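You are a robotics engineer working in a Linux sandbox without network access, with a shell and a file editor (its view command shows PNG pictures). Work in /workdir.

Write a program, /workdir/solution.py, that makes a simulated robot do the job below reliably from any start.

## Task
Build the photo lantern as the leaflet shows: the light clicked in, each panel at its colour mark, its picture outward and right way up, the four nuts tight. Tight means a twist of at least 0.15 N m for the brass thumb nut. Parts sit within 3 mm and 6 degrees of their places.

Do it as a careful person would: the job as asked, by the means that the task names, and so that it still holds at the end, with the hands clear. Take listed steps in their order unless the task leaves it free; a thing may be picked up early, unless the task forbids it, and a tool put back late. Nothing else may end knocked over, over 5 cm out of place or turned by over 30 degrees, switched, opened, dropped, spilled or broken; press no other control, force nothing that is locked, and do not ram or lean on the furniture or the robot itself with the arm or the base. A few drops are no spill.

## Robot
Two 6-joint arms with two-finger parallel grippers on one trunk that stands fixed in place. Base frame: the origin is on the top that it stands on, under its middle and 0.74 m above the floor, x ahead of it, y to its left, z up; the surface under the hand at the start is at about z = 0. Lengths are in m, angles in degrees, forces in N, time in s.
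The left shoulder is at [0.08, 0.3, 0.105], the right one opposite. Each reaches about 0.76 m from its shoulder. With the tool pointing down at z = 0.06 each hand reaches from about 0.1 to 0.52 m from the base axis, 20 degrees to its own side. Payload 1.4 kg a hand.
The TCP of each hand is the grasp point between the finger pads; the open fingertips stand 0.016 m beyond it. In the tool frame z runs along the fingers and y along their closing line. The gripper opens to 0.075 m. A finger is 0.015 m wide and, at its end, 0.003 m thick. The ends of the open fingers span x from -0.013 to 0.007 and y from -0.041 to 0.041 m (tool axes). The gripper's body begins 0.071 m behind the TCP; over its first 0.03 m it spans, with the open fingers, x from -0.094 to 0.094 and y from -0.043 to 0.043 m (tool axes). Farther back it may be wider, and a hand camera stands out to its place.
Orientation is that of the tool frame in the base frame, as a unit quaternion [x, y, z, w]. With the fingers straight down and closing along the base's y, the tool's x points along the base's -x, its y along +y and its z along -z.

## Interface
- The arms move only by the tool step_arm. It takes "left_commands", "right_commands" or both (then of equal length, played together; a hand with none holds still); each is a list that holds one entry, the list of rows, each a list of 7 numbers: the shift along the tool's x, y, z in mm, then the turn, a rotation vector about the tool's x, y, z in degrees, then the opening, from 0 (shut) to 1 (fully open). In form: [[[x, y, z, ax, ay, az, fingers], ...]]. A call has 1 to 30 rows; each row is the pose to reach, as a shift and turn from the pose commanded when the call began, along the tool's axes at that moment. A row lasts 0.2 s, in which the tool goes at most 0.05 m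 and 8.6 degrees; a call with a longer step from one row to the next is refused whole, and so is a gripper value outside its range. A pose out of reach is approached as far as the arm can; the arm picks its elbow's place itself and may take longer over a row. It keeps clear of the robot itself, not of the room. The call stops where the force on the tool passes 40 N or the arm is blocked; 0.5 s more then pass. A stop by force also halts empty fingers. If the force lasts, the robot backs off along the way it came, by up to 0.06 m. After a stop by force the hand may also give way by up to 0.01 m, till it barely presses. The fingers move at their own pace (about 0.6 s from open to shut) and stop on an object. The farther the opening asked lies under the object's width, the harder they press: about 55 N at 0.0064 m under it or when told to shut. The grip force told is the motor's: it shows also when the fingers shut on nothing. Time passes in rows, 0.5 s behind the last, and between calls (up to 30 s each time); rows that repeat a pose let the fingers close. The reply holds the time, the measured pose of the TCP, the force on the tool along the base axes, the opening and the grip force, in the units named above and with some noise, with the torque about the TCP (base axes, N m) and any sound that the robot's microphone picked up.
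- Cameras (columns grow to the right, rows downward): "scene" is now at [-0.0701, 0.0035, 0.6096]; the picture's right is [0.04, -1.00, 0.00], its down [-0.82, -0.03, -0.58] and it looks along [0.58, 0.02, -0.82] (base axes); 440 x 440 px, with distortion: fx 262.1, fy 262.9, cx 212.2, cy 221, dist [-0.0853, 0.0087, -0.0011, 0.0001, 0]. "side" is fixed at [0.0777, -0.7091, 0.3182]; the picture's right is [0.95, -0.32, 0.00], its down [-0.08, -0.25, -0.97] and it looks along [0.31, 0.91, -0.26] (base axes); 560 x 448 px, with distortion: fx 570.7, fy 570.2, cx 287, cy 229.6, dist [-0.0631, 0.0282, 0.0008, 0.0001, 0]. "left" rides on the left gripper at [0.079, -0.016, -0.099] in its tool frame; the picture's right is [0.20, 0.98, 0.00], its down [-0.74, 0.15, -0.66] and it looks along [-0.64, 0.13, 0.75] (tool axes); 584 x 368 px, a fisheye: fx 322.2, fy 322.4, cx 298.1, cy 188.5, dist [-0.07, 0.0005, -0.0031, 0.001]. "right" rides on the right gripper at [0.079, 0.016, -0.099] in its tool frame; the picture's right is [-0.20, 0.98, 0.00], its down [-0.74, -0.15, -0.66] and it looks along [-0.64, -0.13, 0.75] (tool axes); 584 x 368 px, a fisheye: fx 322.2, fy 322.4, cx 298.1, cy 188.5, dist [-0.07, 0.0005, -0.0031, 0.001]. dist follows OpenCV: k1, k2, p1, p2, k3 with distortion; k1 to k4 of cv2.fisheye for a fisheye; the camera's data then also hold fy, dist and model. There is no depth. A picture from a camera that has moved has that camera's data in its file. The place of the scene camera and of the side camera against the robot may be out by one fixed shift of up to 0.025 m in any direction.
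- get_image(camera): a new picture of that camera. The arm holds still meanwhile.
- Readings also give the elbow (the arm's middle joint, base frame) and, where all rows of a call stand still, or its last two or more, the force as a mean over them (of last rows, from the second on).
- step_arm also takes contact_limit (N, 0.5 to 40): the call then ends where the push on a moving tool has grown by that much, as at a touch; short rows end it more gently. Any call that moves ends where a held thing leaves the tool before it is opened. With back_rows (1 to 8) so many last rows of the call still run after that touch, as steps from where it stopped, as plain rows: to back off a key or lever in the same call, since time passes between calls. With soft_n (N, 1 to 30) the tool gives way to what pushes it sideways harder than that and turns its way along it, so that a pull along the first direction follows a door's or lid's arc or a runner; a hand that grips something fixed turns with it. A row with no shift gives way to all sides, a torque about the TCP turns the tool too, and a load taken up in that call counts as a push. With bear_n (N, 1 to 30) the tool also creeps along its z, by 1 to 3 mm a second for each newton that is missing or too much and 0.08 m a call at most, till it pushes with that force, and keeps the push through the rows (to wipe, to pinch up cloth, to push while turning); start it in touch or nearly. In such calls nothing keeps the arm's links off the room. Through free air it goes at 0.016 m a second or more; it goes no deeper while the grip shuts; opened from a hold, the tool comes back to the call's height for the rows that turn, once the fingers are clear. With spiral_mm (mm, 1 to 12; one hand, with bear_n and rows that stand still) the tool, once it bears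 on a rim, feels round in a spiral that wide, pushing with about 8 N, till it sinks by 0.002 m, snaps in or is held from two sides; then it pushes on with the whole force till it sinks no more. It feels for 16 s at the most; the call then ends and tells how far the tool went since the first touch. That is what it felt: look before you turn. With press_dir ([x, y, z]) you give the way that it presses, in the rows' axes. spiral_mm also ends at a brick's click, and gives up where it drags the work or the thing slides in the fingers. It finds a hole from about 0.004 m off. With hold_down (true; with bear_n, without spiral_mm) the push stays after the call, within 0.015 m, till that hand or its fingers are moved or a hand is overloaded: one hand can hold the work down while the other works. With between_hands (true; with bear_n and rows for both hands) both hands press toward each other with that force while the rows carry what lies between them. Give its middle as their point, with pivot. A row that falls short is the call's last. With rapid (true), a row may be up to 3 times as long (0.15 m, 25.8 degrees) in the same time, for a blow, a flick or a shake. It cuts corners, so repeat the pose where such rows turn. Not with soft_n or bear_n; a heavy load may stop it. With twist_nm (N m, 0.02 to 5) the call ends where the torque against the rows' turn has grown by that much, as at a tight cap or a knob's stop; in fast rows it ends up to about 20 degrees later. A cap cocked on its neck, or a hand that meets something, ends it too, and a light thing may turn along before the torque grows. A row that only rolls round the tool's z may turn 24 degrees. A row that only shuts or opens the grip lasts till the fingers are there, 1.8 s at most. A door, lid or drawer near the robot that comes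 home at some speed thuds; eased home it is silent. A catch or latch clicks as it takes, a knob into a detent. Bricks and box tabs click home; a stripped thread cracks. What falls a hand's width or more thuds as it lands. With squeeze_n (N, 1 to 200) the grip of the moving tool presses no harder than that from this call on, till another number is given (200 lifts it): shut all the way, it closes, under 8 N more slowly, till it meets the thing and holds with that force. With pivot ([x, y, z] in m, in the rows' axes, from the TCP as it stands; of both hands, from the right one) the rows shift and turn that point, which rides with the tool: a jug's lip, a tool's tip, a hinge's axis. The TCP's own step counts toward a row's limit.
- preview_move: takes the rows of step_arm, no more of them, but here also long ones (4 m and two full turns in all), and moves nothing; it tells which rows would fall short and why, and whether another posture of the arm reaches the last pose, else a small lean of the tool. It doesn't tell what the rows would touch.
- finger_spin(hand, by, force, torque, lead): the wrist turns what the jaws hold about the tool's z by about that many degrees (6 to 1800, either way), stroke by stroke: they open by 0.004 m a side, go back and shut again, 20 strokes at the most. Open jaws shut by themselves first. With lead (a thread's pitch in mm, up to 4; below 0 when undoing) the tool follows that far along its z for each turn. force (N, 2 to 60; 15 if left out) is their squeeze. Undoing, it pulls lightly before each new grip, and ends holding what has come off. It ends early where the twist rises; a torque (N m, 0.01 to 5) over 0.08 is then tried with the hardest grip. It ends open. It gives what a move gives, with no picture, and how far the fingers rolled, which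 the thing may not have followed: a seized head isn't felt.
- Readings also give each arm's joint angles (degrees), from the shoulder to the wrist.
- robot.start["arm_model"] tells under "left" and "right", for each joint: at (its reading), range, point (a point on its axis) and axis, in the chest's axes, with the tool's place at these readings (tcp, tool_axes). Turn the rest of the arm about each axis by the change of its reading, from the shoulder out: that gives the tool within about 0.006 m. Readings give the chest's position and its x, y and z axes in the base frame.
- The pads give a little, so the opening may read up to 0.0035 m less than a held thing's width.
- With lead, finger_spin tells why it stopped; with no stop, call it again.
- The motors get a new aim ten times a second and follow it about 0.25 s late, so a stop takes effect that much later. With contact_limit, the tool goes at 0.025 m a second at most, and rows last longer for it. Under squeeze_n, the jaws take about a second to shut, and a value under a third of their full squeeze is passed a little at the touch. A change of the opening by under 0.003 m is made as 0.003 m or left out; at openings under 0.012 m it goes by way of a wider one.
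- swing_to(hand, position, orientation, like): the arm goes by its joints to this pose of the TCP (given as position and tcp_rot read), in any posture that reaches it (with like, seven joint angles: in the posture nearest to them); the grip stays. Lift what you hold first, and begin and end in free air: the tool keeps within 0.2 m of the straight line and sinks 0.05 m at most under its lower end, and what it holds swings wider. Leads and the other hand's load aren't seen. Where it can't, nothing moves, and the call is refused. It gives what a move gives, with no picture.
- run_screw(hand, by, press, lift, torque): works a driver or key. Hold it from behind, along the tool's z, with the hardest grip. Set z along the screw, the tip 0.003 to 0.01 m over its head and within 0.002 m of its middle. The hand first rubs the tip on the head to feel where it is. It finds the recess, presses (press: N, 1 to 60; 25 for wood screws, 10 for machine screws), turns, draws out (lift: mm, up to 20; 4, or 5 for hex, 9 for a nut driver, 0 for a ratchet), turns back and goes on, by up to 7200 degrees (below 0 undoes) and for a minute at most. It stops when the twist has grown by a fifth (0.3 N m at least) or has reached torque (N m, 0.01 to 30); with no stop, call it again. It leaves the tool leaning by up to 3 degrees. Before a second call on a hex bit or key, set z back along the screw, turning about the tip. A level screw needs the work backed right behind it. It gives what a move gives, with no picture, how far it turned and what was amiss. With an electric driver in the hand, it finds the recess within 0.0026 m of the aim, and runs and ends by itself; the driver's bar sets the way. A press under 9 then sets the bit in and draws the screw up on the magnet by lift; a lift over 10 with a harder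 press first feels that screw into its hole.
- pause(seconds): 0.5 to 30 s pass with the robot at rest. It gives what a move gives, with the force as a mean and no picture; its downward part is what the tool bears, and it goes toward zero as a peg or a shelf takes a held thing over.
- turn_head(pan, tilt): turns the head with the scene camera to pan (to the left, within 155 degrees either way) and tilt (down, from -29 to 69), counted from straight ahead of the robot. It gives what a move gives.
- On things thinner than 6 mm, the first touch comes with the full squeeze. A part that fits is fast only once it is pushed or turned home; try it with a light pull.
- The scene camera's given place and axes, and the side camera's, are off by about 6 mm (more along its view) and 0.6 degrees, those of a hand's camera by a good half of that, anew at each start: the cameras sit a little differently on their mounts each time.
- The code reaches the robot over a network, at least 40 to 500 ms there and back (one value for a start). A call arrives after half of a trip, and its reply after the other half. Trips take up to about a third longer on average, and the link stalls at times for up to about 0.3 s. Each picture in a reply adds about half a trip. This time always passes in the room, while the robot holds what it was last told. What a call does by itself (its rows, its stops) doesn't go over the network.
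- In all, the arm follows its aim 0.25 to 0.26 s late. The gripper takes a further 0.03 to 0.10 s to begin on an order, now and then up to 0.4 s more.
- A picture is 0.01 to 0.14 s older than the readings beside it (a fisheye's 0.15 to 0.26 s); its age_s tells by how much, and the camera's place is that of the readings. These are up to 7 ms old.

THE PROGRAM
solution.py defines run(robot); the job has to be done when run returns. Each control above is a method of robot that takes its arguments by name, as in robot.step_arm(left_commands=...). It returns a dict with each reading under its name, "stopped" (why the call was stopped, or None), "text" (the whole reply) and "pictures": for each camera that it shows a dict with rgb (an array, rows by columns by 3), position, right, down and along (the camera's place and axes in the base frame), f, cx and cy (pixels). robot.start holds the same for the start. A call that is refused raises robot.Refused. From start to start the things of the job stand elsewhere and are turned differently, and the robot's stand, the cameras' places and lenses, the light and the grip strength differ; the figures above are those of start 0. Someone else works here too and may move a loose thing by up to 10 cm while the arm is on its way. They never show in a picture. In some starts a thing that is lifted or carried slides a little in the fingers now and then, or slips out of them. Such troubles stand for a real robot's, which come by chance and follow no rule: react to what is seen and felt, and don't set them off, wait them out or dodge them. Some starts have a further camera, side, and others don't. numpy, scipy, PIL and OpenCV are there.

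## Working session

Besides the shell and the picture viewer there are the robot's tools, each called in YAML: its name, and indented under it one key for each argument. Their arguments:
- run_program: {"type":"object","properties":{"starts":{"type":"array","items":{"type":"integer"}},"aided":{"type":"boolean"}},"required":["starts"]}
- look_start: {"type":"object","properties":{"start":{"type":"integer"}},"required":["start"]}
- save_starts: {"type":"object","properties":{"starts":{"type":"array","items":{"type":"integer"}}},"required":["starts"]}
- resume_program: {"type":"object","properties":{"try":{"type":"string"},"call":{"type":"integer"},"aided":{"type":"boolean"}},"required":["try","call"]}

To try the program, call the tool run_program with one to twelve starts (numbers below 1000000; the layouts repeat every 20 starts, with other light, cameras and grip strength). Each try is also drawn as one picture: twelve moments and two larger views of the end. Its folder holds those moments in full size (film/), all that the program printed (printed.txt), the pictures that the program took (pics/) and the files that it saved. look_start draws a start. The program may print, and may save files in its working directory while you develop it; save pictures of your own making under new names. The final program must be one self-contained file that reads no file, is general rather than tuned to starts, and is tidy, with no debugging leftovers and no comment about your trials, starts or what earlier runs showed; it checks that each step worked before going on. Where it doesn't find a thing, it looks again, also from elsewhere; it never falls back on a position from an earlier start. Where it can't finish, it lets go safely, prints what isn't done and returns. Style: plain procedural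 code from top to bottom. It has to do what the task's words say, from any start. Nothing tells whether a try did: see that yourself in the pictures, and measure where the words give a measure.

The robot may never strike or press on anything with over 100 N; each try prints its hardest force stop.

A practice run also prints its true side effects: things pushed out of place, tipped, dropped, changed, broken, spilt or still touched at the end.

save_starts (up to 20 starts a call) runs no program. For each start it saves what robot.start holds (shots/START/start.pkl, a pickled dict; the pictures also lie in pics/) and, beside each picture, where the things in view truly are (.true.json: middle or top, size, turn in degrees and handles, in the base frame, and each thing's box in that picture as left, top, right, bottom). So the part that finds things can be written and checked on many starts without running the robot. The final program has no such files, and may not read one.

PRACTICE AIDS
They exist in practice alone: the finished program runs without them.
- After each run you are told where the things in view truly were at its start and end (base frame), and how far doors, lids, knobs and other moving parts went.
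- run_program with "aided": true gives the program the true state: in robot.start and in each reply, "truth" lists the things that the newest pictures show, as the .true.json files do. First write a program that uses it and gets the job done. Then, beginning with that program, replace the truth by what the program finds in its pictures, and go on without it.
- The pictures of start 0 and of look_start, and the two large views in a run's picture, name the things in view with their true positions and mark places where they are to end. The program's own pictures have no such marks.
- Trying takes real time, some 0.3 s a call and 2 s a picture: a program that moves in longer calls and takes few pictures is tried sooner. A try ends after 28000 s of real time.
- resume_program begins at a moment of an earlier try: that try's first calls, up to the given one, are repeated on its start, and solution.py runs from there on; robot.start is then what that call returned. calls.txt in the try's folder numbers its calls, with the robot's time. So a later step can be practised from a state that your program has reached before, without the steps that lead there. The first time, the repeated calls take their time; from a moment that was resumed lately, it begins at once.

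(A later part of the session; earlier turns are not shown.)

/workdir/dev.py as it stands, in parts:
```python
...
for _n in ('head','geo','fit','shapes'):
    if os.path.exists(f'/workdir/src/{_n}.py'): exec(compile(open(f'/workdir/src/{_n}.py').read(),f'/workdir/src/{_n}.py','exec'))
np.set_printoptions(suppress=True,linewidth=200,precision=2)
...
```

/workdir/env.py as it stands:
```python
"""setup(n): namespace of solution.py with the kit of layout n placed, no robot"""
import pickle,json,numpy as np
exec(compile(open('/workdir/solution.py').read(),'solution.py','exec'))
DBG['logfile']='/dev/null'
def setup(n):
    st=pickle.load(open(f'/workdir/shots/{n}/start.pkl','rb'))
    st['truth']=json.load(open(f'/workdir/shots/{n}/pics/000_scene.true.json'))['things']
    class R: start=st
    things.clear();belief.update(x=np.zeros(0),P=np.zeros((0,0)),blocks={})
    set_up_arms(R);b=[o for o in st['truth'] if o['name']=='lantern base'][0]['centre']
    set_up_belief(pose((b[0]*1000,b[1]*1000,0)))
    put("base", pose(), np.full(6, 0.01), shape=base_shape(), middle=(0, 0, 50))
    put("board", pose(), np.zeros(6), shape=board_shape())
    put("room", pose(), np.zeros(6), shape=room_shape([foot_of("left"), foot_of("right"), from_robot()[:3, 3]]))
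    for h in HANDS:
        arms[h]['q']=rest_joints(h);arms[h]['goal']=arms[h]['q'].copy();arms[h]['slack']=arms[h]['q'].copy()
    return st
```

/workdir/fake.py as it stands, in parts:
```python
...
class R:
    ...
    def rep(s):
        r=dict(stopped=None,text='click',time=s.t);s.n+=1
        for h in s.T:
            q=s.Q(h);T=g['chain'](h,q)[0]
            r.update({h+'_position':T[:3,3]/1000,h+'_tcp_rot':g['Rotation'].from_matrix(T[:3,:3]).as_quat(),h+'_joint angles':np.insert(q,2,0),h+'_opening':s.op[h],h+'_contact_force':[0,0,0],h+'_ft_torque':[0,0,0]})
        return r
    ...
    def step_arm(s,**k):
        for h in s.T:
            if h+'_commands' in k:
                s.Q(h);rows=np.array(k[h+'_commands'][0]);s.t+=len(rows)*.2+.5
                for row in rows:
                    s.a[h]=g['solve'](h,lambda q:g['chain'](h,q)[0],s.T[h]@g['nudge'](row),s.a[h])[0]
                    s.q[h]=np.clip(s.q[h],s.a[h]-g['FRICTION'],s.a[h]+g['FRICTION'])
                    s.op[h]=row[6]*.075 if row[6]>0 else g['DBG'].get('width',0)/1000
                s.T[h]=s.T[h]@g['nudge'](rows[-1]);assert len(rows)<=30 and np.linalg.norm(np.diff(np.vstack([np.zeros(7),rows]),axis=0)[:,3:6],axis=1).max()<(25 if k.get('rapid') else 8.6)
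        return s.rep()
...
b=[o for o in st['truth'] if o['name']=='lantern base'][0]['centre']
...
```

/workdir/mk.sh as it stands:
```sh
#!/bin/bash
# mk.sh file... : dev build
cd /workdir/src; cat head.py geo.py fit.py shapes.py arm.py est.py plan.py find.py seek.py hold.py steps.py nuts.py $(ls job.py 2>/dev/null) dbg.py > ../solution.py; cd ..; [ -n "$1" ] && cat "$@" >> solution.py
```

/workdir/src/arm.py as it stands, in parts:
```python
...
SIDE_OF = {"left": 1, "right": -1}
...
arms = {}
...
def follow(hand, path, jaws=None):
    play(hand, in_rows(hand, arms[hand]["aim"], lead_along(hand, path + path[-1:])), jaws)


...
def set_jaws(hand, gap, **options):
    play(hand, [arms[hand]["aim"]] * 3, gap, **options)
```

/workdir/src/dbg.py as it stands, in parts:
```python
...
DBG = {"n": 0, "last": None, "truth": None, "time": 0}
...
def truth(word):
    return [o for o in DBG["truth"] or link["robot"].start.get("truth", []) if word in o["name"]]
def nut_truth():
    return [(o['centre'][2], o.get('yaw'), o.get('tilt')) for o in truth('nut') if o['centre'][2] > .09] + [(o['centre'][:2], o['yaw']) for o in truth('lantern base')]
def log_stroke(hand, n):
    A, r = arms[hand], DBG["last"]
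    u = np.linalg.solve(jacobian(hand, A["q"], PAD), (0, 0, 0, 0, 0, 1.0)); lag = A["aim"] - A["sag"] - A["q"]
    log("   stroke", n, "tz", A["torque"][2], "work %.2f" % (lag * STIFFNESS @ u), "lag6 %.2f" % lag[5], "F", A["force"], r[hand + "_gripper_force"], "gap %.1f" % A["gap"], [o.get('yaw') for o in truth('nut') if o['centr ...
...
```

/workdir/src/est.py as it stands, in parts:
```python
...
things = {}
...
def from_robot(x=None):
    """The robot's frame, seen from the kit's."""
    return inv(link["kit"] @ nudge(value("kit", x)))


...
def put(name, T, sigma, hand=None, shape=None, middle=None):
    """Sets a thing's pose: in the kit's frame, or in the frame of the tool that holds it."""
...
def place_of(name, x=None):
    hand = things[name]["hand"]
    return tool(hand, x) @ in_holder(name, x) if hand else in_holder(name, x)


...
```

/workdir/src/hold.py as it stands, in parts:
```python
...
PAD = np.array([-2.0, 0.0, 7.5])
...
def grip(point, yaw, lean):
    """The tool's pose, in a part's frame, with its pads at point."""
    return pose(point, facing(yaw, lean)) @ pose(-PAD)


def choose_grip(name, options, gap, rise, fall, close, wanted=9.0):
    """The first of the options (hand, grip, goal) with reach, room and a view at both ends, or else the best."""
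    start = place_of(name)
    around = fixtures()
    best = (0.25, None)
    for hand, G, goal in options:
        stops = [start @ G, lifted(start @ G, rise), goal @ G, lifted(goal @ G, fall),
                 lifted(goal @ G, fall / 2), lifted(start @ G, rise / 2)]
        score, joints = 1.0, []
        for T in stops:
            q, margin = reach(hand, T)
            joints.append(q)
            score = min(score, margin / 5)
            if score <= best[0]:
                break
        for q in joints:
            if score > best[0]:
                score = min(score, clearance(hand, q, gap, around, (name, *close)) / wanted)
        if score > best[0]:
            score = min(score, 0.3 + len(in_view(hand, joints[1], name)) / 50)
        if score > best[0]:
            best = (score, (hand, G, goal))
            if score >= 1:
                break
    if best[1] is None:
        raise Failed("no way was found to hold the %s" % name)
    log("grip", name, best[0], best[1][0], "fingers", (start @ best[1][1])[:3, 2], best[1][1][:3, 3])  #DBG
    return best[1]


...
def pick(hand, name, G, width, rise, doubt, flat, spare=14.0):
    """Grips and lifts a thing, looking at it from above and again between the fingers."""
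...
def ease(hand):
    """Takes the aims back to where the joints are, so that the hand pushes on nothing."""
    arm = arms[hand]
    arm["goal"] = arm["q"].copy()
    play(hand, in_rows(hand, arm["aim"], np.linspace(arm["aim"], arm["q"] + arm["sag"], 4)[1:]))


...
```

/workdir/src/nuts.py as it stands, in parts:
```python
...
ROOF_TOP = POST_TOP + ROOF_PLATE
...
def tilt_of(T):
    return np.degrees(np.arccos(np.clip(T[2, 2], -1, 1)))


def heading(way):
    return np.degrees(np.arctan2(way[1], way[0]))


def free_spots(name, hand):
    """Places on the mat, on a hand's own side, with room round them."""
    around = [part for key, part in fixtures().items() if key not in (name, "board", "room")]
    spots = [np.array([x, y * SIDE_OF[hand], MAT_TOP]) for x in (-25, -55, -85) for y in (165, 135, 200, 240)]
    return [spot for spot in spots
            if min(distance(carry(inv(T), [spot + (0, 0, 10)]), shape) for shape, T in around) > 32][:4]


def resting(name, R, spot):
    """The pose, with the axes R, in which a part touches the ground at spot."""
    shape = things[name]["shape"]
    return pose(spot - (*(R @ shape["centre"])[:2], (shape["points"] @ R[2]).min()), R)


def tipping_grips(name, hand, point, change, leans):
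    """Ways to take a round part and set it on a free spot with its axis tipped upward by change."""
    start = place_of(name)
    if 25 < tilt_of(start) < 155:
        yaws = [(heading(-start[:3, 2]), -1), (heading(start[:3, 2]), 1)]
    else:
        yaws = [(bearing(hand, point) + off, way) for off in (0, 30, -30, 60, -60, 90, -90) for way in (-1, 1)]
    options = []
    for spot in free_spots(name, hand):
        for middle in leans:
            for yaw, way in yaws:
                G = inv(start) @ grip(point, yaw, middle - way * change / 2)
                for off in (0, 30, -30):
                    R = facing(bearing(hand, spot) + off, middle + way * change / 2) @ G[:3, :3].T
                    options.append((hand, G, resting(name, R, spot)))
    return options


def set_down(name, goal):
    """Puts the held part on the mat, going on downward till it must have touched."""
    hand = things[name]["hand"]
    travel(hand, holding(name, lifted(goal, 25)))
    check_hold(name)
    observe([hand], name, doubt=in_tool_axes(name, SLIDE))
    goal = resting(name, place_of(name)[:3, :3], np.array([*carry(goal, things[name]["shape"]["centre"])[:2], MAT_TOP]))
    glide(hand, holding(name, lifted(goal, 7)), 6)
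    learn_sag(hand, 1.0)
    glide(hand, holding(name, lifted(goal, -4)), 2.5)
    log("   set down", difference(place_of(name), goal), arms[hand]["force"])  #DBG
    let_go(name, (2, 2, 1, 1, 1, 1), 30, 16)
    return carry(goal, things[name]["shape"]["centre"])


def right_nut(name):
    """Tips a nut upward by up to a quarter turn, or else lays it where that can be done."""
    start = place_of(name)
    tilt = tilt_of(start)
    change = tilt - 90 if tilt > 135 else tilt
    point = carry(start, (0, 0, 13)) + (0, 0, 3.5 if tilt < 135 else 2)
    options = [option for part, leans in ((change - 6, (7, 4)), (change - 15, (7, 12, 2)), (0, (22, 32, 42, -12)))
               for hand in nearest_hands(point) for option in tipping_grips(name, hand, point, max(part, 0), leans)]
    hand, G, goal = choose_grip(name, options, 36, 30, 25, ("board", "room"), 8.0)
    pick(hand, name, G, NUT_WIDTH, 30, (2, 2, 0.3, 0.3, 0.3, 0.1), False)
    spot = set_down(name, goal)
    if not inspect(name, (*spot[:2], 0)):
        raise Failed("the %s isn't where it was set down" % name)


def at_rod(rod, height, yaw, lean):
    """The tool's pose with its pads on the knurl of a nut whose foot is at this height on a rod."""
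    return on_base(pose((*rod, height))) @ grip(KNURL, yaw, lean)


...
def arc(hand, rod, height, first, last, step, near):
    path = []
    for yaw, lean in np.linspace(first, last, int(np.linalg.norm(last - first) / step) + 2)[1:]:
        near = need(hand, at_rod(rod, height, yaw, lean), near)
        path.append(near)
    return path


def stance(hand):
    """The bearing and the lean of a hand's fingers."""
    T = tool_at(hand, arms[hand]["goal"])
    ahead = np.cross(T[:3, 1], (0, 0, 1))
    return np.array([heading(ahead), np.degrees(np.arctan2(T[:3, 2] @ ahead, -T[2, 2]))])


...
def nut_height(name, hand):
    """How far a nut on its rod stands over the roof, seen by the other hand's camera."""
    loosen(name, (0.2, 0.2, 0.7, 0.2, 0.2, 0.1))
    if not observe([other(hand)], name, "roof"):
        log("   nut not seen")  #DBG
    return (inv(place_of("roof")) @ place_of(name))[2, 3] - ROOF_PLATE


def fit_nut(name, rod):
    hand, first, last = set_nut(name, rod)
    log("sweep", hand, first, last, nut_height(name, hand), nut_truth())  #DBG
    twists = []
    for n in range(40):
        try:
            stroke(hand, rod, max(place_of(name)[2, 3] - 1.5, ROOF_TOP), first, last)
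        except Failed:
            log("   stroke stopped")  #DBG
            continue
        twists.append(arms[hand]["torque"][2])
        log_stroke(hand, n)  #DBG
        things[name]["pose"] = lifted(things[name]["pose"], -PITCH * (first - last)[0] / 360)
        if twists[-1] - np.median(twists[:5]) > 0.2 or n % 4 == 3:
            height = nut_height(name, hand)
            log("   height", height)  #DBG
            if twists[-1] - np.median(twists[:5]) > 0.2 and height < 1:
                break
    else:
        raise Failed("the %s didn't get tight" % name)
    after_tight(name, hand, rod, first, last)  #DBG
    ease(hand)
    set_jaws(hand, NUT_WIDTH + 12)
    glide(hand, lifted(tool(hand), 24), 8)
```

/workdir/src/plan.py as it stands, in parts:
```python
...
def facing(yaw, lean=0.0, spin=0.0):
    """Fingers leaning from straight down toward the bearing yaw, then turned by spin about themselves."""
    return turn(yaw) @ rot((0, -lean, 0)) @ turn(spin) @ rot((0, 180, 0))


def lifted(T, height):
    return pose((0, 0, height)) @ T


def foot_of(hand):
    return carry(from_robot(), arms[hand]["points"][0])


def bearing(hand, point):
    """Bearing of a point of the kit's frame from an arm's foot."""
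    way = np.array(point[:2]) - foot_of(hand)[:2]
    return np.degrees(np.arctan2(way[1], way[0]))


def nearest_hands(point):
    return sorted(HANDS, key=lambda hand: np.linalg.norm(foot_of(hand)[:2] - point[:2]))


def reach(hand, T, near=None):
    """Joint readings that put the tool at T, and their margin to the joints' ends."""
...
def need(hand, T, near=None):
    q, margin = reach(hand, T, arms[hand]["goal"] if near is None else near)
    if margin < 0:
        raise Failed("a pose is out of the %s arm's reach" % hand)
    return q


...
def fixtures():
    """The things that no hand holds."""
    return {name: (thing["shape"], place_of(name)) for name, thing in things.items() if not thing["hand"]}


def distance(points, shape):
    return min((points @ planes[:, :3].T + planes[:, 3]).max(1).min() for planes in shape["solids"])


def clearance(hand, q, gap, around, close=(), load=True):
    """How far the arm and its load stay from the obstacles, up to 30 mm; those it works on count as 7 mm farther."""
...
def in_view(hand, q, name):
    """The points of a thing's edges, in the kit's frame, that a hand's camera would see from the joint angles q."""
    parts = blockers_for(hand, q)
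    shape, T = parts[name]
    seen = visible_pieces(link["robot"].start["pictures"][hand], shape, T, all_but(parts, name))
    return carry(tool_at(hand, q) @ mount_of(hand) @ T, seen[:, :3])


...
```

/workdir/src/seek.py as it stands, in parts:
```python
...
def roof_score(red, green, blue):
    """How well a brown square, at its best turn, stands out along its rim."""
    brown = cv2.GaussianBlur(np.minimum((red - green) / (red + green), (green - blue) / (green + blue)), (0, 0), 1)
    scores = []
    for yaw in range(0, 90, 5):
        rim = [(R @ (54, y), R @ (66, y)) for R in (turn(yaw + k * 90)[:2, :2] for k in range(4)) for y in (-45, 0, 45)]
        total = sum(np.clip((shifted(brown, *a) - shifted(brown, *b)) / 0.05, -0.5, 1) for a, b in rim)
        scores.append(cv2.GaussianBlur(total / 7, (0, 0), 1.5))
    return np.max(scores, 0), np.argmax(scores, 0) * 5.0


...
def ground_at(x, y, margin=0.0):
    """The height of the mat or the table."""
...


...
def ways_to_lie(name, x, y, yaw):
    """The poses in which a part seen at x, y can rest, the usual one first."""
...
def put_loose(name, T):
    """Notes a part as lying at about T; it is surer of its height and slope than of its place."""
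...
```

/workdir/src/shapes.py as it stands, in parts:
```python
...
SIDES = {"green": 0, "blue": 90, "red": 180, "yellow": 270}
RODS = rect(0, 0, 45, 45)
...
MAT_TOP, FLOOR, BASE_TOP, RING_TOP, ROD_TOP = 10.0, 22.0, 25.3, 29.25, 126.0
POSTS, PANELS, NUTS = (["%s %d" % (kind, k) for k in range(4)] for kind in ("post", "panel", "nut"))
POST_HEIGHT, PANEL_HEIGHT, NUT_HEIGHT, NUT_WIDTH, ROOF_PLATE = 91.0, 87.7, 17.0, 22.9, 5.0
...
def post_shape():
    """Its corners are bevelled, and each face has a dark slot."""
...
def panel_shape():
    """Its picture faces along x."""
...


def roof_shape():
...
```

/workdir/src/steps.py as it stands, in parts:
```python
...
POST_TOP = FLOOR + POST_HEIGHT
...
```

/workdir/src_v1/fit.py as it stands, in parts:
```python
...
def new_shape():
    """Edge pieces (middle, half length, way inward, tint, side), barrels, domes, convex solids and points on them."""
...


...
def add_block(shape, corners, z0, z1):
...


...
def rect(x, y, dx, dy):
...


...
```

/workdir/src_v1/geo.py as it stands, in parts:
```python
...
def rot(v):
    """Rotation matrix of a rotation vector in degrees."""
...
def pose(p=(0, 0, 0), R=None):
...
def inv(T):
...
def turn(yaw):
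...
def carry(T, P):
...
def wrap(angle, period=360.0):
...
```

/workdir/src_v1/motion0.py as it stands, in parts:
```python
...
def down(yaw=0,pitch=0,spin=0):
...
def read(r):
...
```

```bash
cd /workdir && cat >> env.py <<'E'
def lantern():
    for n,rod in zip(POSTS,RODS):put(n,pose((*rod,FLOOR)),np.zeros(6),shape=post_shape())
    for n,c in zip(PANELS,SIDES):put(n,pose(R=turn(SIDES[c]))@pose((45,0,BASE_TOP)),np.zeros(6),shape=panel_shape())
    put('roof',pose((0,0,POST_TOP)),np.zeros(6),shape=roof_shape())
E
cat > t24.py <<'E'
exec(open('env.py').read())
import sys,time
class Got(Exception):pass
cg=choose_grip
def choose_grip(*a,**k):
    t=time.time();r=cg(*a,**k);raise Got(r,time.time()-t,len(a[1]))
def log(*a):
    if a[0]=='grip':DBG['score']=a[2]
for n in map(int,sys.argv[1:]):
    st=setup(n);lantern()
    nuts=[o for o in st['truth'] if 'nut' in o['name']]
    for k,o in enumerate(nuts):
        c=carry(from_robot(),np.array(o['centre'])*1000);put_loose(NUTS[k],pose((c[0],c[1],ground_at(*c[:2]))))
    for k,o in enumerate(nuts):
        if o.get('tilt',0)<45:continue
        c=place_of(NUTS[k])[:3,3];keep=place_of(NUTS[k]);print(n,c,o['tilt'],o['yaw'])
        W=[T for T in ways_to_lie(NUTS[k],c[0],c[1],0)]
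        W=[T for T in W if abs(tilt_of(T)-o['tilt'])<5][:12:2]
        for T in W:
            put_loose(NUTS[k],T);s='  h%4.0f:'%heading(-T[:3,2])
            for step in range(5):
                if tilt_of(place_of(NUTS[k]))<25:break
                try:right_nut(NUTS[k])
                except Failed as e:s+=' FAIL';break
                except Got as g:
                    (hand,G,goal),dt,no=g.args;st_=place_of(NUTS[k])@G;en=goal@G
                    ln=lambda T:np.degrees(np.arctan2(T[:3,2]@np.cross(T[:3,1],(0,0,1)),-T[2,2]))
                    s+=' [%s s%.2f lean %.0f>%.0f tilt %.0f at %.0f,%.0f %.0fs/%d]'%(hand[0],DBG['score'],ln(st_),ln(en),tilt_of(goal),*goal[:2,3],dt,no)
                    t=tilt_of(goal);cc=carry(goal,(0,0,10))
                    put_loose(NUTS[k],pose((*cc[:2],10)) if t<25 else pose((*cc[:2],10+11.45),turn(heading(goal[:3,2]))@rot((0,90,0)))@pose((0,0,-10)) if t<135 else goal)
            print(s,flush=True)
        put_loose(NUTS[k],keep)
E
export OMP_NUM_THREADS=1; (timeout 500 python3 t24.py 0 5 15 > /tmp/a.txt 2>&1 &  timeout 500 python3 t24.py 8 16 > /tmp/b.txt 2>&1; wait); cat /tmp/a.txt /tmp/b.txt
```

```text
0 [-128.  -95.    0.] 90 93.0
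  h-180: [r s1.00 lean 32>32 tilt 90 at -32,-170 2s/432] [r s1.00 lean 22>22 tilt 90 at -32,-170 1s/432] [r s1.00 lean 22>22 tilt 90 at -32,-170 1s/432] [r s1.00 lean 22>22 tilt 90 at -32,-170 1s/432] [r s1.00 lean 22>22 tilt 90 at -32,-170 1s/432]
  h-120: [l s0.56 lean -12>-12 tilt 90 at -17,162 4s/432] [l s1.00 lean 50>-25 tilt 15 at -23,241 1s/432]
  h -60: [r s0.75 lean -12>-12 tilt 90 at -33,-166 4s/432] [r s1.00 lean 22>22 tilt 90 at -32,-170 1s/432] [r s1.00 lean 22>22 tilt 90 at -32,-170 1s/432] [r s1.00 lean 22>22 tilt 90 at -32,-170 1s/432] [r s1.00 lean 22>22 tilt 90 at -32,-170 1s/432]
  h  -0: [r s1.00 lean -12>-12 tilt 90 at -33,-166 4s/432] [r s1.00 lean 22>22 tilt 90 at -32,-170 1s/432] [r s1.00 lean 22>22 tilt 90 at -32,-170 1s/432] [r s1.00 lean 22>22 tilt 90 at -32,-170 1s/432] [r s1.00 lean 22>22 tilt 90 at -32,-170 1s/432]
  h  60: [l s0.75 lean -12>-12 tilt 90 at -33,168 3s/432] [l s1.00 lean 22>22 tilt 90 at -33,168 1s/432] [l s1.00 lean 22>22 tilt 90 at -33,168 1s/432] [l s1.00 lean 22>22 tilt 90 at -33,168 1s/432] [l s1.00 lean 22>22 tilt 90 at -33,168 1s/432]
  h 120: [r s0.56 lean -12>-12 tilt 90 at -18,-160 5s/432] [r s1.00 lean 22>22 tilt 90 at -18,-160 1s/432] [r s1.00 lean 22>22 tilt 90 at -18,-160 1s/432] [r s1.00 lean 22>22 tilt 90 at -18,-160 1s/432] [r s1.00 lean 22>22 tilt 90 at -18,-160 1s/432]
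5 [-128. -208.    0.] 90 -99.0
  h-180: [r s1.00 lean -30>45 tilt 15 at -27,-166 1s/432]
  h-120: [r s0.56 lean -12>-12 tilt 90 at -33,-166 4s/432] [r s1.00 lean 22>22 tilt 90 at -32,-170 1s/432] [r s1.00 lean 22>22 tilt 90 at -32,-170 3s/432] [r s1.00 lean 22>22 tilt 90 at -32,-170 3s/432] [r s1.00 lean 22>22 tilt 90 at -32,-170 3s/432]
  h -60: [r s0.75 lean -12>-12 tilt 90 at -33,-166 5s/432] [r s1.00 lean 22>22 tilt 90 at -32,-170 1s/432] [r s1.00 lean 22>22 tilt 90 at -32,-170 3s/432] [r s1.00 lean 22>22 tilt 90 at -32,-170 3s/432] [r s1.00 lean 22>22 tilt 90 at -32,-170 3s/432]
  h  -0: [r s1.00 lean -35>49 tilt 6 at -26,-166 0s/432]
  h  60: [l s0.64 lean 42>42 tilt 90 at -33,169 4s/432] [l s1.00 lean -25>50 tilt 15 at -27,166 0s/432]
  h 120: [r s0.56 lean -12>-12 tilt 90 at -17,-164 4s/432] [r s1.00 lean 50>-25 tilt 15 at -23,-165 1s/432]
15 [ -91. -358.    0.] 180 95.0
  h  90: [r s0.70 lean -35>40 tilt 105 at -32,-168 32s/3024] [r s1.00 lean 22>22 tilt 90 at -33,-169 1s/432] [r s1.00 lean 22>22 tilt 90 at -33,-169 1s/432] [r s1.00 lean 22>22 tilt 90 at -33,-169 1s/432] [r s1.00 lean 22>22 tilt 90 at -33,-169 1s/432]
8 [-129. -100.    0.] 90 -98.0
  h-180: [r s1.00 lean -12>-12 tilt 90 at -17,-163 2s/432] [l s1.00 lean -30>45 tilt 15 at -27,165 1s/432]
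  h-120: [l s0.56 lean -12>-12 tilt 90 at -17,163 5s/432] [l s1.00 lean 50>-25 tilt 15 at -23,166 1s/432]
  h -60: [l s0.86 lean 22>22 tilt 90 at -17,163 4s/432] [l s1.00 lean 50>-25 tilt 15 at -23,166 1s/432]
  h  -0: [r s1.00 lean -12>-12 tilt 90 at -33,-167 4s/432] [r s1.00 lean 22>22 tilt 90 at -31,-171 1s/432] [r s1.00 lean 22>22 tilt 90 at -31,-171 2s/432] [r s1.00 lean 22>22 tilt 90 at -31,-171 2s/432] [r s1.00 lean 22>22 tilt 90 at -31,-171 2s/432]
  h  60: [r s0.82 lean 22>22 tilt 90 at -19,-159 3s/432] [r s1.00 lean 22>22 tilt 90 at -19,-159 1s/432] [r s1.00 lean 22>22 tilt 90 at -19,-159 1s/432] [r s1.00 lean 22>22 tilt 90 at -19,-159 1s/432] [r s1.00 lean 22>22 tilt 90 at -19,-159 1s/432]
  h 120: [l s0.56 lean -12>-12 tilt 90 at -33,167 4s/432] [l s1.00 lean 22>22 tilt 90 at -33,167 1s/432] [l s1.00 lean 22>22 tilt 90 at -33,167 1s/432] [l s1.00 lean 22>22 tilt 90 at -33,167 1s/432] [l s1.00 lean 22>22 tilt 90 at -33,167 1s/432]
8 [-129. -228.    0.] 90 -98.0
  h-180: [r s1.00 lean 22>22 tilt 90 at -31,-171 2s/432] [r s1.00 lean 22>22 tilt 90 at -31,-171 2s/432] [r s1.00 lean 22>22 tilt 90 at -31,-171 2s/432] [r s1.00 lean 22>22 tilt 90 at -31,-171 2s/432] [r s1.00 lean 22>22 tilt 90 at -31,-171 2s/432]
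  h-120: [r s0.56 lean -12>-12 tilt 90 at -33,-167 4s/432] [r s1.00 lean 22>22 tilt 90 at -31,-171 1s/432] [r s1.00 lean 22>22 tilt 90 at -31,-171 2s/432] [r s1.00 lean 22>22 tilt 90 at -31,-171 2s/432] [r s1.00 lean 22>22 tilt 90 at -31,-171 2s/432]
  h -60: [l s0.86 lean 22>22 tilt 90 at -17,163 4s/432] [l s1.00 lean 50>-25 tilt 15 at -23,166 1s/432]
  h  -0: [r s1.00 lean -35>49 tilt 6 at -26,-166 0s/432]
  h  60: [r s0.83 lean 22>22 tilt 90 at -19,-159 3s/432] [r s1.00 lean 22>22 tilt 90 at -19,-159 1s/432] [r s1.00 lean 22>22 tilt 90 at -19,-159 1s/432] [r s1.00 lean 22>22 tilt 90 at -19,-159 1s/432] [r s1.00 lean 22>22 tilt 90 at -19,-159 1s/432]
  h 120: [r s0.56 lean -12>-12 tilt 90 at -17,-163 4s/432] [l s1.00 lean -30>45 tilt 15 at -27,165 1s/432]
16 [-135. -159.    0.] 90 81.0
  h-180: [r s1.00 lean 22>22 tilt 90 at -33,-135 2s/432] [r s1.00 lean 22>22 tilt 90 at -33,-135 1s/432] [r s1.00 lean 22>22 tilt 90 at -33,-135 1s/432] [r s1.00 lean 22>22 tilt 90 at -33,-135 1s/432] [r s1.00 lean 22>22 tilt 90 at -33,-135 1s/432]
  h-120: [l s0.55 lean 42>42 tilt 90 at -18,160 4s/432] [l s1.00 lean 50>-25 tilt 15 at -23,240 1s/432]
  h -60: [r s1.00 lean -35>49 tilt 6 at -25,-136 0s/432]
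  h  -0: [r s1.00 lean -35>49 tilt 6 at -25,-136 0s/432]
  h  60: [l s0.81 lean 42>42 tilt 90 at -32,170 4s/432] [l s1.00 lean 22>22 tilt 90 at -32,170 1s/432] [l s1.00 lean 22>22 tilt 90 at -32,170 1s/432] [l s1.00 lean 22>22 tilt 90 at -32,170 1s/432] [l s1.00 lean 22>22 tilt 90 at -32,170 1s/432]
  h 120: [l s1.00 lean 42>42 tilt 90 at -32,170 4s/432] [l s1.00 lean 22>22 tilt 90 at -32,170 1s/432] [l s1.00 lean 22>22 tilt 90 at -32,170 1s/432] [l s1.00 lean 22>22 tilt 90 at -32,170 1s/432] [l s1.00 lean 22>22 tilt 90 at -32,170 1s/432]
```

```bash
cd /workdir && cat > t25.py <<'E'
exec(open('env.py').read())
st=setup(0);lantern();print(foot_of('right'),arms['right']['limits'].T)
around={k:v for k,v in fixtures().items()}
around['board']=(new_shape(),pose());add_block(around['board'][0],rect(22,0,135,320),0,9.7)
around['room']=(new_shape(),pose());add_block(around['room'][0],rect(0,0,900,900),-30,0)
for k in list(around):
    if k not in('board','room'):del around[k]
f=foot_of('right')
for r in (130,160,190,220,250,280,310,340,370,400):
    row=''
    for off in (0,30,60,90):
        ok=[]
        for lean in range(-46,62,2):
            T=grip((f[0]+r,f[1],10+15),off,lean);q,m=reach('right',T)
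            m2=reach('right',lifted(T,25))[1]
            if min(m,m2)>3 and clearance('right',q,36,around,('board','room'))>8.5:ok.append(lean)
        row+=f'  off{off}: '+(f'{ok[0]}..{ok[-1]}' if ok else '-')
    print(r,row)
for lean in (-38,50):
  for r in (160,220,280,340):print(lean,r,reach('right',grip((f[0]+r,f[1],25),0,lean)))
E
OMP_NUM_THREADS=1 python3 t25.py
```

```text
[-273.  -329.9   64. ] [[-148.  -88.    2.  -88.    2. -118.]
 [ 173.  118.  175.   88.  178.  118.]]
130   off0: -38..44  off30: -38..56  off60: -38..46  off90: -38..30
160   off0: -38..50  off30: -38..56  off60: -38..54  off90: -38..32
190   off0: -34..54  off30: -38..56  off60: -38..56  off90: -38..36
220   off0: -30..56  off30: -32..56  off60: -38..56  off90: -38..38
250   off0: -26..56  off30: -28..56  off60: -38..56  off90: -38..42
280   off0: -22..56  off30: -24..56  off60: -38..56  off90: -38..44
310   off0: -18..52  off30: -20..56  off60: -32..56  off90: -38..46
340   off0: -14..52  off30: -16..56  off60: -28..56  off90: -38..48
370   off0: -10..52  off30: -12..56  off60: -22..56  off90: -38..50
400   off0: -6..52  off30: -6..56  off60: -16..56  off90: -38..52
-38 160 (array([ -0.  ,  26.61, 111.69,  79.03,  90.  ,  -0.  ]), np.float64(8.97097877210092))
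-38 220 (array([-0.  , 37.62, 93.21, 86.37, 90.  , -0.  ]), np.float64(1.6331118343524054))
-38 280 (array([-0.  , 50.47, 69.91, 96.68, 90.  , -0.  ]), np.float64(-8.677323053629621))
-38 340 (array([ -0.  ,  74.13,  25.7 , 118.18,  90.  ,  -0.  ]), np.float64(-30.17888743218988))
50 160 (array([ -0.  , -82.92, 167.64,  44.52,  89.99,  -0.  ]), np.float64(5.081752925878021))
50 220 (array([ -0.  , -52.77, 166.76,  15.13,  90.  ,  -0.  ]), np.float64(8.239277368975166))
50 280 (array([ -0.  , -28.  , 159.82,  -2.76,  90.  ,  -0.  ]), np.float64(15.180558245289433))
50 340 (array([ -0.  , -10.39, 149.29,  -9.92,  90.  ,  -0.  ]), np.float64(25.706755399575428))
```

```bash
cd /workdir && python3 - <<'E'
def sub(f,a,b,n=1):
    s=open('/workdir/src/'+f).read();assert s.count(a)>=1,(f,a);open('/workdir/src/'+f,'w').write(s.replace(a,b) if n==0 else s.replace(a,b,n))
s=open('src/nuts.py').read()
a=s.index('def tipping_grips');b=s.index('def set_down')
s=s[:a]+'''def tipping_grips(name, point, change):
    """Ways to take a round part at point and set it on a free spot with its axis tipped upward by change.

    A hand leans farthest both ways when it faces well aside of its arm, so that is how the part is set down."""
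    start = place_of(name)
    options = []
    for hand in nearest_hands(point):
        if 25 < tilt_of(start) < 155:
            yaws = [(heading(-start[:3, 2]), -1), (heading(start[:3, 2]), 1)]
        else:
            yaws = [(bearing(hand, point) + off, way) for off in (0, 35, -35, 70, -70) for way in (-1, 1)]
        for spot in free_spots(name, hand):
            for yaw, way in yaws:
                for lean in ([8 + way * 44] if change else (22, 32, 10, 42, -12)):
                    G = inv(start) @ grip(point, yaw, lean - way * change)
                    for off in (65, -65, 80, -80):
                        R = facing(bearing(hand, spot) + off, lean) @ G[:3, :3].T
                        options.append((hand, G, resting(name, R, spot)))
    return options


'''+s[b:]
a=s.index('    options = [option for part, leans');b=s.index('    pick(hand, name, G, NUT_WIDTH, 30')
s=s[:a]+'''    try:
        options = tipping_grips(name, point, change - 6) + tipping_grips(name, point, change - 14)
        hand, G, goal = choose_grip(name, options, 36, 30, 25, ("board", "room"), 8.0, 0.7)
    except Failed:
        hand, G, goal = choose_grip(name, tipping_grips(name, point, 0), 36, 30, 25, ("board", "room"), 8.0)
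'''+s[b:]
s=s.replace("for x in (-25, -55, -85) for y in (165, 135, 200, 240)]","for x in (-60, -25, -85) for y in (175, 140, 210, 250)]").replace("> 32][:4]","> 32][:3]")
open('src/nuts.py','w').write(s)
sub('hold.py','close, wanted=9.0):','close, wanted=9.0, least=0.25):')
sub('hold.py','best = (0.25, None)','best = (least, None)')
E
./mk.sh; cat > t26.py <<'E'
exec(open('env.py').read())
st=setup(0);lantern()
nuts=[o for o in st['truth'] if 'nut' in o['name']]
for k,o in enumerate(nuts):
    c=carry(from_robot(),np.array(o['centre'])*1000);put_loose(NUTS[k],pose((c[0],c[1],ground_at(*c[:2]))));print(c)
for h in (-120,-60,0,60,120,180):
    T=pose((-128,-95,11.45),turn(h+180)@rot((0,90,0)))@pose((0,0,-10));put_loose('nut 0',T)
    for yaw in (h,h+180):
        s=''
        for lean in (-24,-12,10,22,32,42,48):
            P=grip(carry(T,(0,0,13))+(0,0,3.5),yaw,lean);q,m=reach('right',P);q2,m2=reach('right',lifted(P,30))
            if min(m,m2)<0:s+=f' |{lean}: -';continue
            c={k:clearance('right',q,36,{k:v},('nut 0','board','room')) for k,v in fixtures().items()};k=min(c,key=c.get)
            s+=f' |{lean}: m{min(m,m2):.0f} {k} {c[k]:.0f} v{len(in_view("right",q2,"nut 0"))}'
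        print(h,wrap(yaw),s)
E
OMP_NUM_THREADS=1 python3 t26.py
```

```text
[-128.  -95.   11.]
[-107. -154.   19.]
[ -47. -215.   19.]
[ -66. -284.   19.]
-120 -120.0  |-24: - |-12: - |10: - |22: - |32: - |42: - |48: -
-120 60.0  |-24: m3 base -24 v61 |-12: m15 post 2 -9 v61 |10: m38 roof -6 v61 |22: m42 roof 2 v60 |32: m32 board 4 v64 |42: m21 board 3 v64 |48: m15 board 2 v64
-60 -60.0  |-24: m22 nut 1 4 v59 |-12: m15 board 5 v57 |10: m1 board 6 v55 |22: - |32: - |42: - |48: -
-60 120.0  |-24: m15 board 6 v61 |-12: m22 board 6 v61 |10: m33 board 4 v61 |22: m38 board 3 v60 |32: m41 board 4 v64 |42: m41 nut 2 5 v57 |48: m39 nut 2 -2 v32
0 0.0  |-24: m14 roof -17 v59 |-12: m22 post 2 -3 v57 |10: m34 roof -5 v55 |22: m39 roof 8 v50 |32: m43 room 8 v48 |42: m40 room 3 v48 |48: m38 room 1 v48
0 -180.0  |-24: m19 room 8 v61 |-12: m12 nut 0 13 v61 |10: - |22: - |32: - |42: - |48: -
60 60.0  |-24: m3 roof -20 v59 |-12: m16 post 2 -9 v57 |10: m38 roof -4 v55 |22: m40 board 6 v50 |32: m30 board 5 v48 |42: m20 board 5 v48 |48: m14 board 5 v48
60 -120.0  |-24: - |-12: - |10: - |22: - |32: - |42: - |48: -
120 120.0  |-24: m15 board 4 v59 |-12: m22 board 4 v57 |10: m33 board 4 v55 |22: m38 board 3 v50 |32: m40 board 2 v46 |42: m41 board 2 v38 |48: m37 nut 2 -2 v23
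120 -60.0  |-24: m23 nut 1 1 v61 |-12: m16 board 4 v61 |10: m2 board 4 v61 |22: - |32: - |42: - |48: -
180 -180.0  |-24: m18 board 9 v59 |-12: m11 board 10 v57 |10: - |22: - |32: - |42: - |48: -
180 0.0  |-24: m13 roof -17 v61 |-12: m21 post 2 -3 v61 |10: m34 roof -8 v61 |22: m39 roof 5 v60 |32: m43 roof 12 v64 |42: m40 room 8 v64 |48: m38 room 6 v64
```

```bash
cd /workdir && sed -i 's/options, 36, 30/options, 33, 30/; s/point, 0), 36, 30/point, 0), 33, 30/; s/(2, 2, 0.3, 0.3, 0.3, 0.1), False)/(2, 2, 0.3, 0.3, 0.3, 0.1), False, 10)/' src/nuts.py && ./mk.sh && python3 - <<'E'
s=open('/workdir/t24.py').read()
s=s.replace("t=time.time();r=cg(*a,**k);raise Got(r,time.time()-t,len(a[1]))","r=cg(*a,**k);raise Got(r,time.time()-DBG['t'],len(a[1]))").replace("try:right_nut","DBG['t']=time.time()\n                try:right_nut").replace("range(5)","range(4)")
open('/workdir/t24.py','w').write(s)
E
export OMP_NUM_THREADS=1; (timeout 500 python3 t24.py 0 5 15 6 > /tmp/a.txt 2>&1 &  timeout 500 python3 t24.py 8 16 > /tmp/b.txt 2>&1; wait); cat /tmp/a.txt /tmp/b.txt | cut -c1-200
```

```text
0 [-128.  -95.    0.] 90 93.0
  h-180: [r s1.00 lean -12>-12 tilt 90 at -52,-143 0s/240] [l s0.97 lean 40>-36 tilt 14 at -58,176 1s/96]
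  h-120: [l s0.59 lean -12>-12 tilt 90 at -54,181 2s/240] [l s1.00 lean 48>-36 tilt 6 at -60,176 0s/96]
  h -60: [r s0.87 lean -24>52 tilt 14 at -25,-142 1s/96]
  h  -0: [l s1.00 lean 40>-36 tilt 14 at -58,176 1s/96]
  h  60: [r s0.74 lean 40>-36 tilt 14 at -58,-141 0s/96]
  h 120: [l s0.63 lean 10>10 tilt 90 at -66,169 2s/240] [l s1.00 lean -32>52 tilt 6 at -61,174 0s/96]
5 [-128. -208.    0.] 90 -99.0
  h-180: [r s1.00 lean -32>52 tilt 6 at -60,-176 0s/96]
  h-120: [r s0.56 lean -12>-12 tilt 90 at -68,-172 2s/240] [r s1.00 lean -24>52 tilt 14 at -59,-177 0s/96]
  h -60: [r s0.87 lean -24>52 tilt 14 at -59,-177 1s/96]
  h  -0: [r s1.00 lean -32>52 tilt 6 at -60,-176 0s/96]
  h  60: [r s0.73 lean -12>-12 tilt 90 at -52,-178 2s/240] [r s1.00 lean -32>52 tilt 6 at -60,-176 0s/96]
  h 120: [l s0.63 lean 10>10 tilt 90 at -67,170 3s/240] [l s1.00 lean -32>52 tilt 6 at -61,174 0s/96]
15 [ -91. -358.    0.] 180 95.0
  h  90: [r s0.69 lean -12>-12 tilt 180 at -25,-175 13s/1200] [r s0.69 lean -12>-12 tilt 180 at -25,-175 14s/1200] [r s0.69 lean -12>-12 tilt 180 at -25,-175 16s/1200] [r s0.69 lean -12>-12 tilt 180 a
6 [ -86. -337.    0.] 90 -8.0
  h-180: [r s0.59 lean 10>10 tilt 90 at -32,-135 1s/240] [r s1.00 lean -24>52 tilt 14 at -26,-208 1s/96]
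  h-120: [r s1.00 lean 42>42 tilt 90 at -24,-148 0s/240] [r s1.00 lean -12>-12 tilt 90 at -18,-145 0s/240] [r s1.00 lean 22>22 tilt 90 at -26,-132 0s/240] [r s1.00 lean 48>-36 tilt 6 at -25,-251 0s/96
  h -60: [r s0.99 lean 48>-36 tilt 6 at -25,-251 1s/96]
  h  -0: [r s0.59 lean 10>10 tilt 90 at -18,-145 2s/240] [r s1.00 lean 22>22 tilt 90 at -26,-132 0s/240] [r s1.00 lean 48>-36 tilt 6 at -25,-251 0s/96]
  h  60: [r s1.00 lean -32>52 tilt 6 at -26,-209 0s/96]
  h 120: [r s1.00 lean -32>52 tilt 6 at -26,-209 0s/96]
8 [-129. -100.    0.] 90 -98.0
  h-180: [r s1.00 lean -12>-12 tilt 90 at -52,-178 0s/240] [r s1.00 lean 48>-36 tilt 6 at -60,-174 0s/96]
  h-120: [l s0.72 lean -12>-12 tilt 90 at -55,182 3s/240] [l s1.00 lean 48>-36 tilt 6 at -59,176 0s/96]
  h -60: [r s0.90 lean -24>52 tilt 14 at -59,-177 1s/96]
  h  -0: [r s1.00 lean -12>-12 tilt 90 at -68,-172 0s/240] [r s1.00 lean -24>52 tilt 14 at -59,-177 0s/96]
  h  60: [r s0.81 lean 40>-36 tilt 14 at -58,-141 1s/96]
  h 120: [l s0.72 lean 10>10 tilt 90 at -65,168 2s/240] [l s1.00 lean -32>52 tilt 6 at -61,174 0s/96]
8 [-129. -228.    0.] 90 -98.0
  h-180: [r s1.00 lean 22>22 tilt 90 at -57,-183 0s/240] [l s1.00 lean 48>-36 tilt 6 at -59,176 0s/96]
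  h-120: [r s0.72 lean 10>10 tilt 90 at -57,-183 2s/240] [l s1.00 lean 48>-36 tilt 6 at -59,176 0s/96]
  h -60: [r s0.90 lean -24>52 tilt 14 at -59,-177 1s/96]
  h  -0: [r s1.00 lean -32>52 tilt 6 at -60,-176 0s/96]
  h  60: [r s0.85 lean -12>-12 tilt 90 at -52,-178 2s/240] [l s1.00 lean 48>-36 tilt 6 at -59,176 1s/96]
  h 120: [l s0.72 lean 10>10 tilt 90 at -65,168 3s/240] [l s1.00 lean -32>52 tilt 6 at -61,174 0s/96]
16 [-135. -159.    0.] 90 81.0
  h-180: [r s1.00 lean 22>22 tilt 90 at -62,-258 0s/240] [l s1.00 lean 48>-36 tilt 6 at -59,175 0s/96]
  h-120: [r s0.91 lean 10>10 tilt 90 at -62,-258 2s/240] [l s1.00 lean 48>-36 tilt 6 at -59,175 0s/96]
  h -60: [r s1.00 lean -32>52 tilt 6 at -60,-251 0s/96]
  h  -0: [r s1.00 lean 48>-36 tilt 6 at -60,-251 0s/96]
  h  60: [l s0.81 lean 42>42 tilt 90 at -67,171 2s/240] [l s1.00 lean -32>52 tilt 6 at -61,175 0s/96]
  h 120: [r s1.00 lean 40>-36 tilt 14 at -59,-252 0s/96]
```

```bash
cd /workdir && python3 - <<'E'
s=open('src/nuts.py').read()
a=s.index('def free_spots');b=s.index('def resting')
s=s[:a]+'''def free_spots(name, hand):
    """The places on the mat, on a hand's own side, with the most room round them."""
    around = [part for key, part in fixtures().items() if key not in (name, "board", "room")]
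    spots = [np.array([x, y * SIDE_OF[hand], MAT_TOP]) for x in (-55, -25, -80) for y in (185, 150, 220, 255, 285)]
    room = [min(80, *(distance(carry(inv(T), [spot + (0, 0, 10)]), shape) for shape, T in around)) for spot in spots]
    return [spots[k] for k in np.argsort(-np.array(room), kind="stable")[:3] if room[k] > 28]


'''+s[b:]
a=s.index('def tipping_grips');b=s.index('def set_down')
s=s[:a]+'''def tipping_grips(name, middle, change):
    """Ways to take a round part by its middle and set it on a free spot with its axis tipped upward by change.

    A hand leans farthest both ways when it faces well aside of its arm, so that is how the part is set down."""
    start = place_of(name)
    points = things[name]["shape"]["points"]
    options = []
    for hand in nearest_hands(start[:3, 3]):
        if 25 < tilt_of(start) < 155:
            yaws = [(heading(-start[:3, 2]), -1), (heading(start[:3, 2]), 1)]
        else:
            yaws = [(bearing(hand, start[:3, 3]) + off, way) for off in (0, 35, -35, 70, -70) for way in (-1, 1)]
        for spot in free_spots(name, hand):
            for yaw, way in yaws:
                for last in ([8 + way * 44] if change else (22, 32, 10, 42, -12)):
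                    first, point = last - way * change, np.array(middle, float)
                    R = start[:3, :3].T @ facing(yaw, first)
                    for lean in (first, last):
                        up = R @ facing(0, lean)[2]
                        point += up * max(13.3 + lean / 40 - point @ up + (points @ up).min(), 0)
                    options += [(hand, pose(point, R) @ pose(-PAD),
                                 resting(name, facing(bearing(hand, spot) + off, last) @ R.T, spot))
                                for off in (65, -65, 80, -80)]
    return options


'''+s[b:]
s=s.replace("    point = carry(start, (0, 0, 13)) + (0, 0, 3.5 if tilt < 135 else 2)\n","").replace("tipping_grips(name, point,","tipping_grips(name, (0, 0, 12),").replace("""    start = place_of(name)
    tilt = tilt_of(start)
""","""    tilt = tilt_of(place_of(name))
""")
open('src/nuts.py','w').write(s)
E
./mk.sh; export OMP_NUM_THREADS=1; (timeout 500 python3 t24.py 0 15 6 > /tmp/a.txt 2>&1 &  timeout 500 python3 t24.py 8 7 > /tmp/b.txt 2>&1; wait); cat /tmp/a.txt /tmp/b.txt | cut -c1-170
```

```text
0 [-128.  -95.    0.] 90 93.0
  h-180: [r s1.00 lean -12>-12 tilt 90 at -18,-154 0s/240] [l s1.00 lean 48>-36 tilt 6 at -54,186 1s/96]
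  h-120: [l s0.51 lean -12>-12 tilt 90 at -49,191 2s/240] [l s1.00 lean 48>-36 tilt 6 at -54,186 0s/96]
  h -60: [r s0.74 lean -32>52 tilt 6 at -25,-151 1s/96]
  h  -0: [l s1.00 lean 40>-36 tilt 14 at -54,186 1s/96]
  h  60: [r s0.75 lean 32>32 tilt 90 at -27,-142 2s/240] [r s1.00 lean 40>-36 tilt 14 at -24,-257 1s/96]
  h 120: [l s0.59 lean 22>22 tilt 90 at -61,179 2s/240] [l s1.00 lean -32>52 tilt 6 at -56,184 0s/96]
15 [ -91. -358.    0.] 180 95.0
  h  90: [r s1.00 lean -32>52 tilt 96 at -25,-158 0s/480] [r s1.00 lean -12>-12 tilt 90 at -18,-155 0s/240] [r s1.00 lean 40>-36 tilt 14 at -24,-187 1s/96]
6 [ -86. -337.    0.] 90 -8.0
  h-180: [r s0.59 lean 10>10 tilt 90 at -29,-293 2s/240] [r s1.00 lean -32>52 tilt 6 at -25,-286 0s/96]
  h-120: [r s1.00 lean 42>42 tilt 90 at -29,-293 0s/240] [r s1.00 lean -32>52 tilt 6 at -25,-286 0s/96]
  h -60: [r s1.00 lean 40>-36 tilt 14 at -24,-287 1s/96]
  h  -0: [r s0.59 lean 10>10 tilt 90 at -21,-277 2s/240] [r s1.00 lean 48>-36 tilt 6 at -25,-286 0s/96]
  h  60: [r s1.00 lean -32>52 tilt 6 at -25,-286 0s/96]
  h 120: [r s1.00 lean -32>52 tilt 6 at -25,-286 0s/96]
8 [-129. -100.    0.] 90 -98.0
  h-180: [r s1.00 lean -12>-12 tilt 90 at -47,-153 0s/240] [l s1.00 lean 48>-36 tilt 6 at -55,186 0s/96]
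  h-120: [r s0.63 lean 32>32 tilt 90 at -52,-158 3s/240] [l s1.00 lean 40>-36 tilt 14 at -54,187 1s/96]
  h -60: [l s0.80 lean 40>-36 tilt 14 at -54,187 1s/96]
  h  -0: [r s1.00 lean -12>-12 tilt 90 at -63,-147 0s/240] [r s1.00 lean -24>52 tilt 14 at -54,-152 0s/96]
  h  60: [r s0.88 lean 32>32 tilt 90 at -58,-142 2s/240] [r s1.00 lean -24>52 tilt 14 at -54,-152 1s/96]
  h 120: [l s0.71 lean 22>22 tilt 90 at -60,178 2s/240] [l s1.00 lean -32>52 tilt 6 at -55,186 0s/96]
8 [-129. -228.    0.] 90 -98.0
  h-180: [r s1.00 lean 22>22 tilt 90 at -23,-193 0s/240] [r s1.00 lean -12>-12 tilt 90 at -27,-177 0s/240] [r s1.00 lean -24>52 tilt 14 at -25,-187 1s/96]
  h-120: [r s0.71 lean 22>22 tilt 90 at -23,-193 2s/240] [r s1.00 lean -12>-12 tilt 90 at -27,-177 0s/240] [r s1.00 lean -24>52 tilt 14 at -25,-187 1s/96]
  h -60: [l s0.80 lean 40>-36 tilt 14 at -54,187 1s/96]
  h  -0: [r s1.00 lean -32>52 tilt 6 at -25,-186 0s/96]
  h  60: [r s0.72 lean 22>22 tilt 90 at -27,-177 2s/240] [r s1.00 lean -24>52 tilt 14 at -25,-187 1s/96]
  h 120: [r s0.71 lean 22>22 tilt 90 at -23,-193 2s/240] [r s1.00 lean -12>-12 tilt 90 at -27,-177 0s/240] [r s1.00 lean -24>52 tilt 14 at -25,-187 1s/96]
7 [-134. -100.    0.] 90 -83.0
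  h-180: [r s1.00 lean -12>-12 tilt 90 at -18,-154 0s/240] [r s1.00 lean -32>52 tilt 6 at -26,-150 0s/96]
  h-120: [r s1.00 lean 42>42 tilt 90 at -23,-158 0s/240] [r s1.00 lean -12>-12 tilt 90 at -18,-154 0s/240] [r s1.00 lean -32>52 tilt 6 at -26,-150 0s/96]
  h -60: [r s1.00 lean -32>52 tilt 6 at -26,-150 0s/96]
  h  -0: [l s1.00 lean 40>-36 tilt 14 at -54,186 1s/96]
  h  60: [r s0.91 lean 40>-36 tilt 14 at -24,-222 1s/96]
  h 120: [r s0.91 lean 40>-36 tilt 14 at -24,-222 1s/96]
```

```bash
cd /workdir && cat > src/exp10.py <<'E'
def dev_steps(steps):
    t=[o.get('tilt',0) for o in truth('nut')];b=truth('lantern base')[0]['centre']
    if max(t)>170 or (b[0]<.3 and max(t)>80): return steps[1:5]+steps[9:]
    return steps
def after_tight(name,hand,rod,first,last):
    if name not in ('nut 0','nut 1'):return
    mid=(first+last)/2+(25,0);h=ROOF_TOP
    ease(hand);set_jaws(hand,33)
    follow(hand,arc(hand,rod,h,mid+wrap(stance(hand)-mid),mid+(10,0),7,arms[hand]['goal']))
    follow(hand,arc(hand,rod,h,mid+(10,0),mid,2,arms[hand]['goal']))
    set_jaws(hand,NUT_WIDTH-4.5 if name=='nut 0' else 0);log_stroke(hand,'closed')
    for k in range(12):
        a=(1,2,3,4,6,8,10,13,16,20,25,32)[k]
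        try:follow(hand,[need(hand,at_rod(rod,h,mid[0]-a,mid[1]))])
        except Failed as e:log('FAILED',e);break
        log_stroke(hand,'a%d'%a)
    log('   after',nut_height(name,hand),nut_truth())
E
python3 - <<'E'
s=open('/workdir/src/nuts.py').read()
s=s.replace("""            if twists[-1] - np.median(twists[:5]) > 0.2 and height < 1:
""","""            if (twists[-1] - np.median(twists[:5]) > 0.2 or n * (first - last)[0] > 2600) and height < 1:
""")
open('/workdir/src/nuts.py','w').write(s)
s=open('/workdir/fake.py').read()
s=s.replace("if h+'_commands' in k:","if h+'_commands' in k:\n                s.last=h").replace("h+'_ft_torque':[0,0,0]","h+'_ft_torque':[0,0,0]")
open('/workdir/fake.py','w').write(s)
E
./mk.sh src/exp10.py; time OMP_NUM_THREADS=1 timeout 550 python3 fake.py 3 1800
```

```text
ENDED KeyError('left_gripper_force')
time 542 calls 351

[324]    scene 0.8598726114649682 [-0.  0.  0.  0.  0.  0.]
[324]    survey nut [[ -46.03 -126.91    0.      2.7 ]
 [ -63.81 -283.      0.      2.69]
 [  72.52 -134.81    0.      1.95]
 [-138.78  -94.29    0.      1.87]
 [-126.72 -237.03    0.      1.82]
 [  70.55 -196.06    0.      1.8 ]
 [  34.98 -124.93    0.      1.55]
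 [ -69.74  240.6     0.      1.38]]
[324]    watch right ['nut 0'] [-385.17  108.92   42.    150.  ]
[326]    inspect nut 0 [1. 1. 1. 1. 1. 1. 1. 1. 1. 1. 1. 1. 1. 1. 1. 1. 1. 1. 1. 1. 1. 1. 1. 1. 1. 1.]
[326] grip nut 0 0.9176823880012743 left fingers [ 0.4  -0.04 -0.91] [-4.85  0.51 20.04]
[337]    watch right ['nut 0', 'base', 'roof'] [-16.56 114.44  66.   240.  ]
[350] sweep left [39.97 18.  ] [-120.03   18.  ] 1.0522104507684276 [([0.283, 0.03], -90.0)]
[351] Traceback (most recent call last):
  File "solution.py", line 2265, in run
    try: main(rec); log("FINISHED", DBG["time"])
         ~~~~^^^^^
  File "solution.py", line 2262, in main
    build(robot, [0] * 20)
    ~~~~~^^^^^^^^^^^^^^^^^
  File "solution.py", line 2212, in build
    do_step(name, loose, fit, *where)
    ~~~~~~~^^^^^^^^^^^^^^^^^^^^^^^^^^
  File "solution.py", line 2188, in do_step
    fit(name, *where)
    ~~~^^^^^^^^^^^^^^
  File "solution.py", line 2151, in fit_nut
    log_stroke(hand, n)  #DBG
    ~~~~~~~~~~^^^^^^^^^
  File "solution.py", line 2239, in log_stroke
    log("   stroke", n, "tz", A["torque"][2], "work %.2f" % (lag * STIFFNESS @ u), "lag6 %.2f" % lag[5], "F", A["force"], r[hand + "_gripper_force"], "gap %.1f" % A["gap"], [o.get('yaw') for o in truth('nut') if o['centre'][2] > .09])
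                                                                                                                          ~^^^^^^^^^^^^^^^^^^^^^^^^^
KeyError: 'left_gripper_force'


real	0m36.474s
user	0m36.419s
sys	0m0.295s
```

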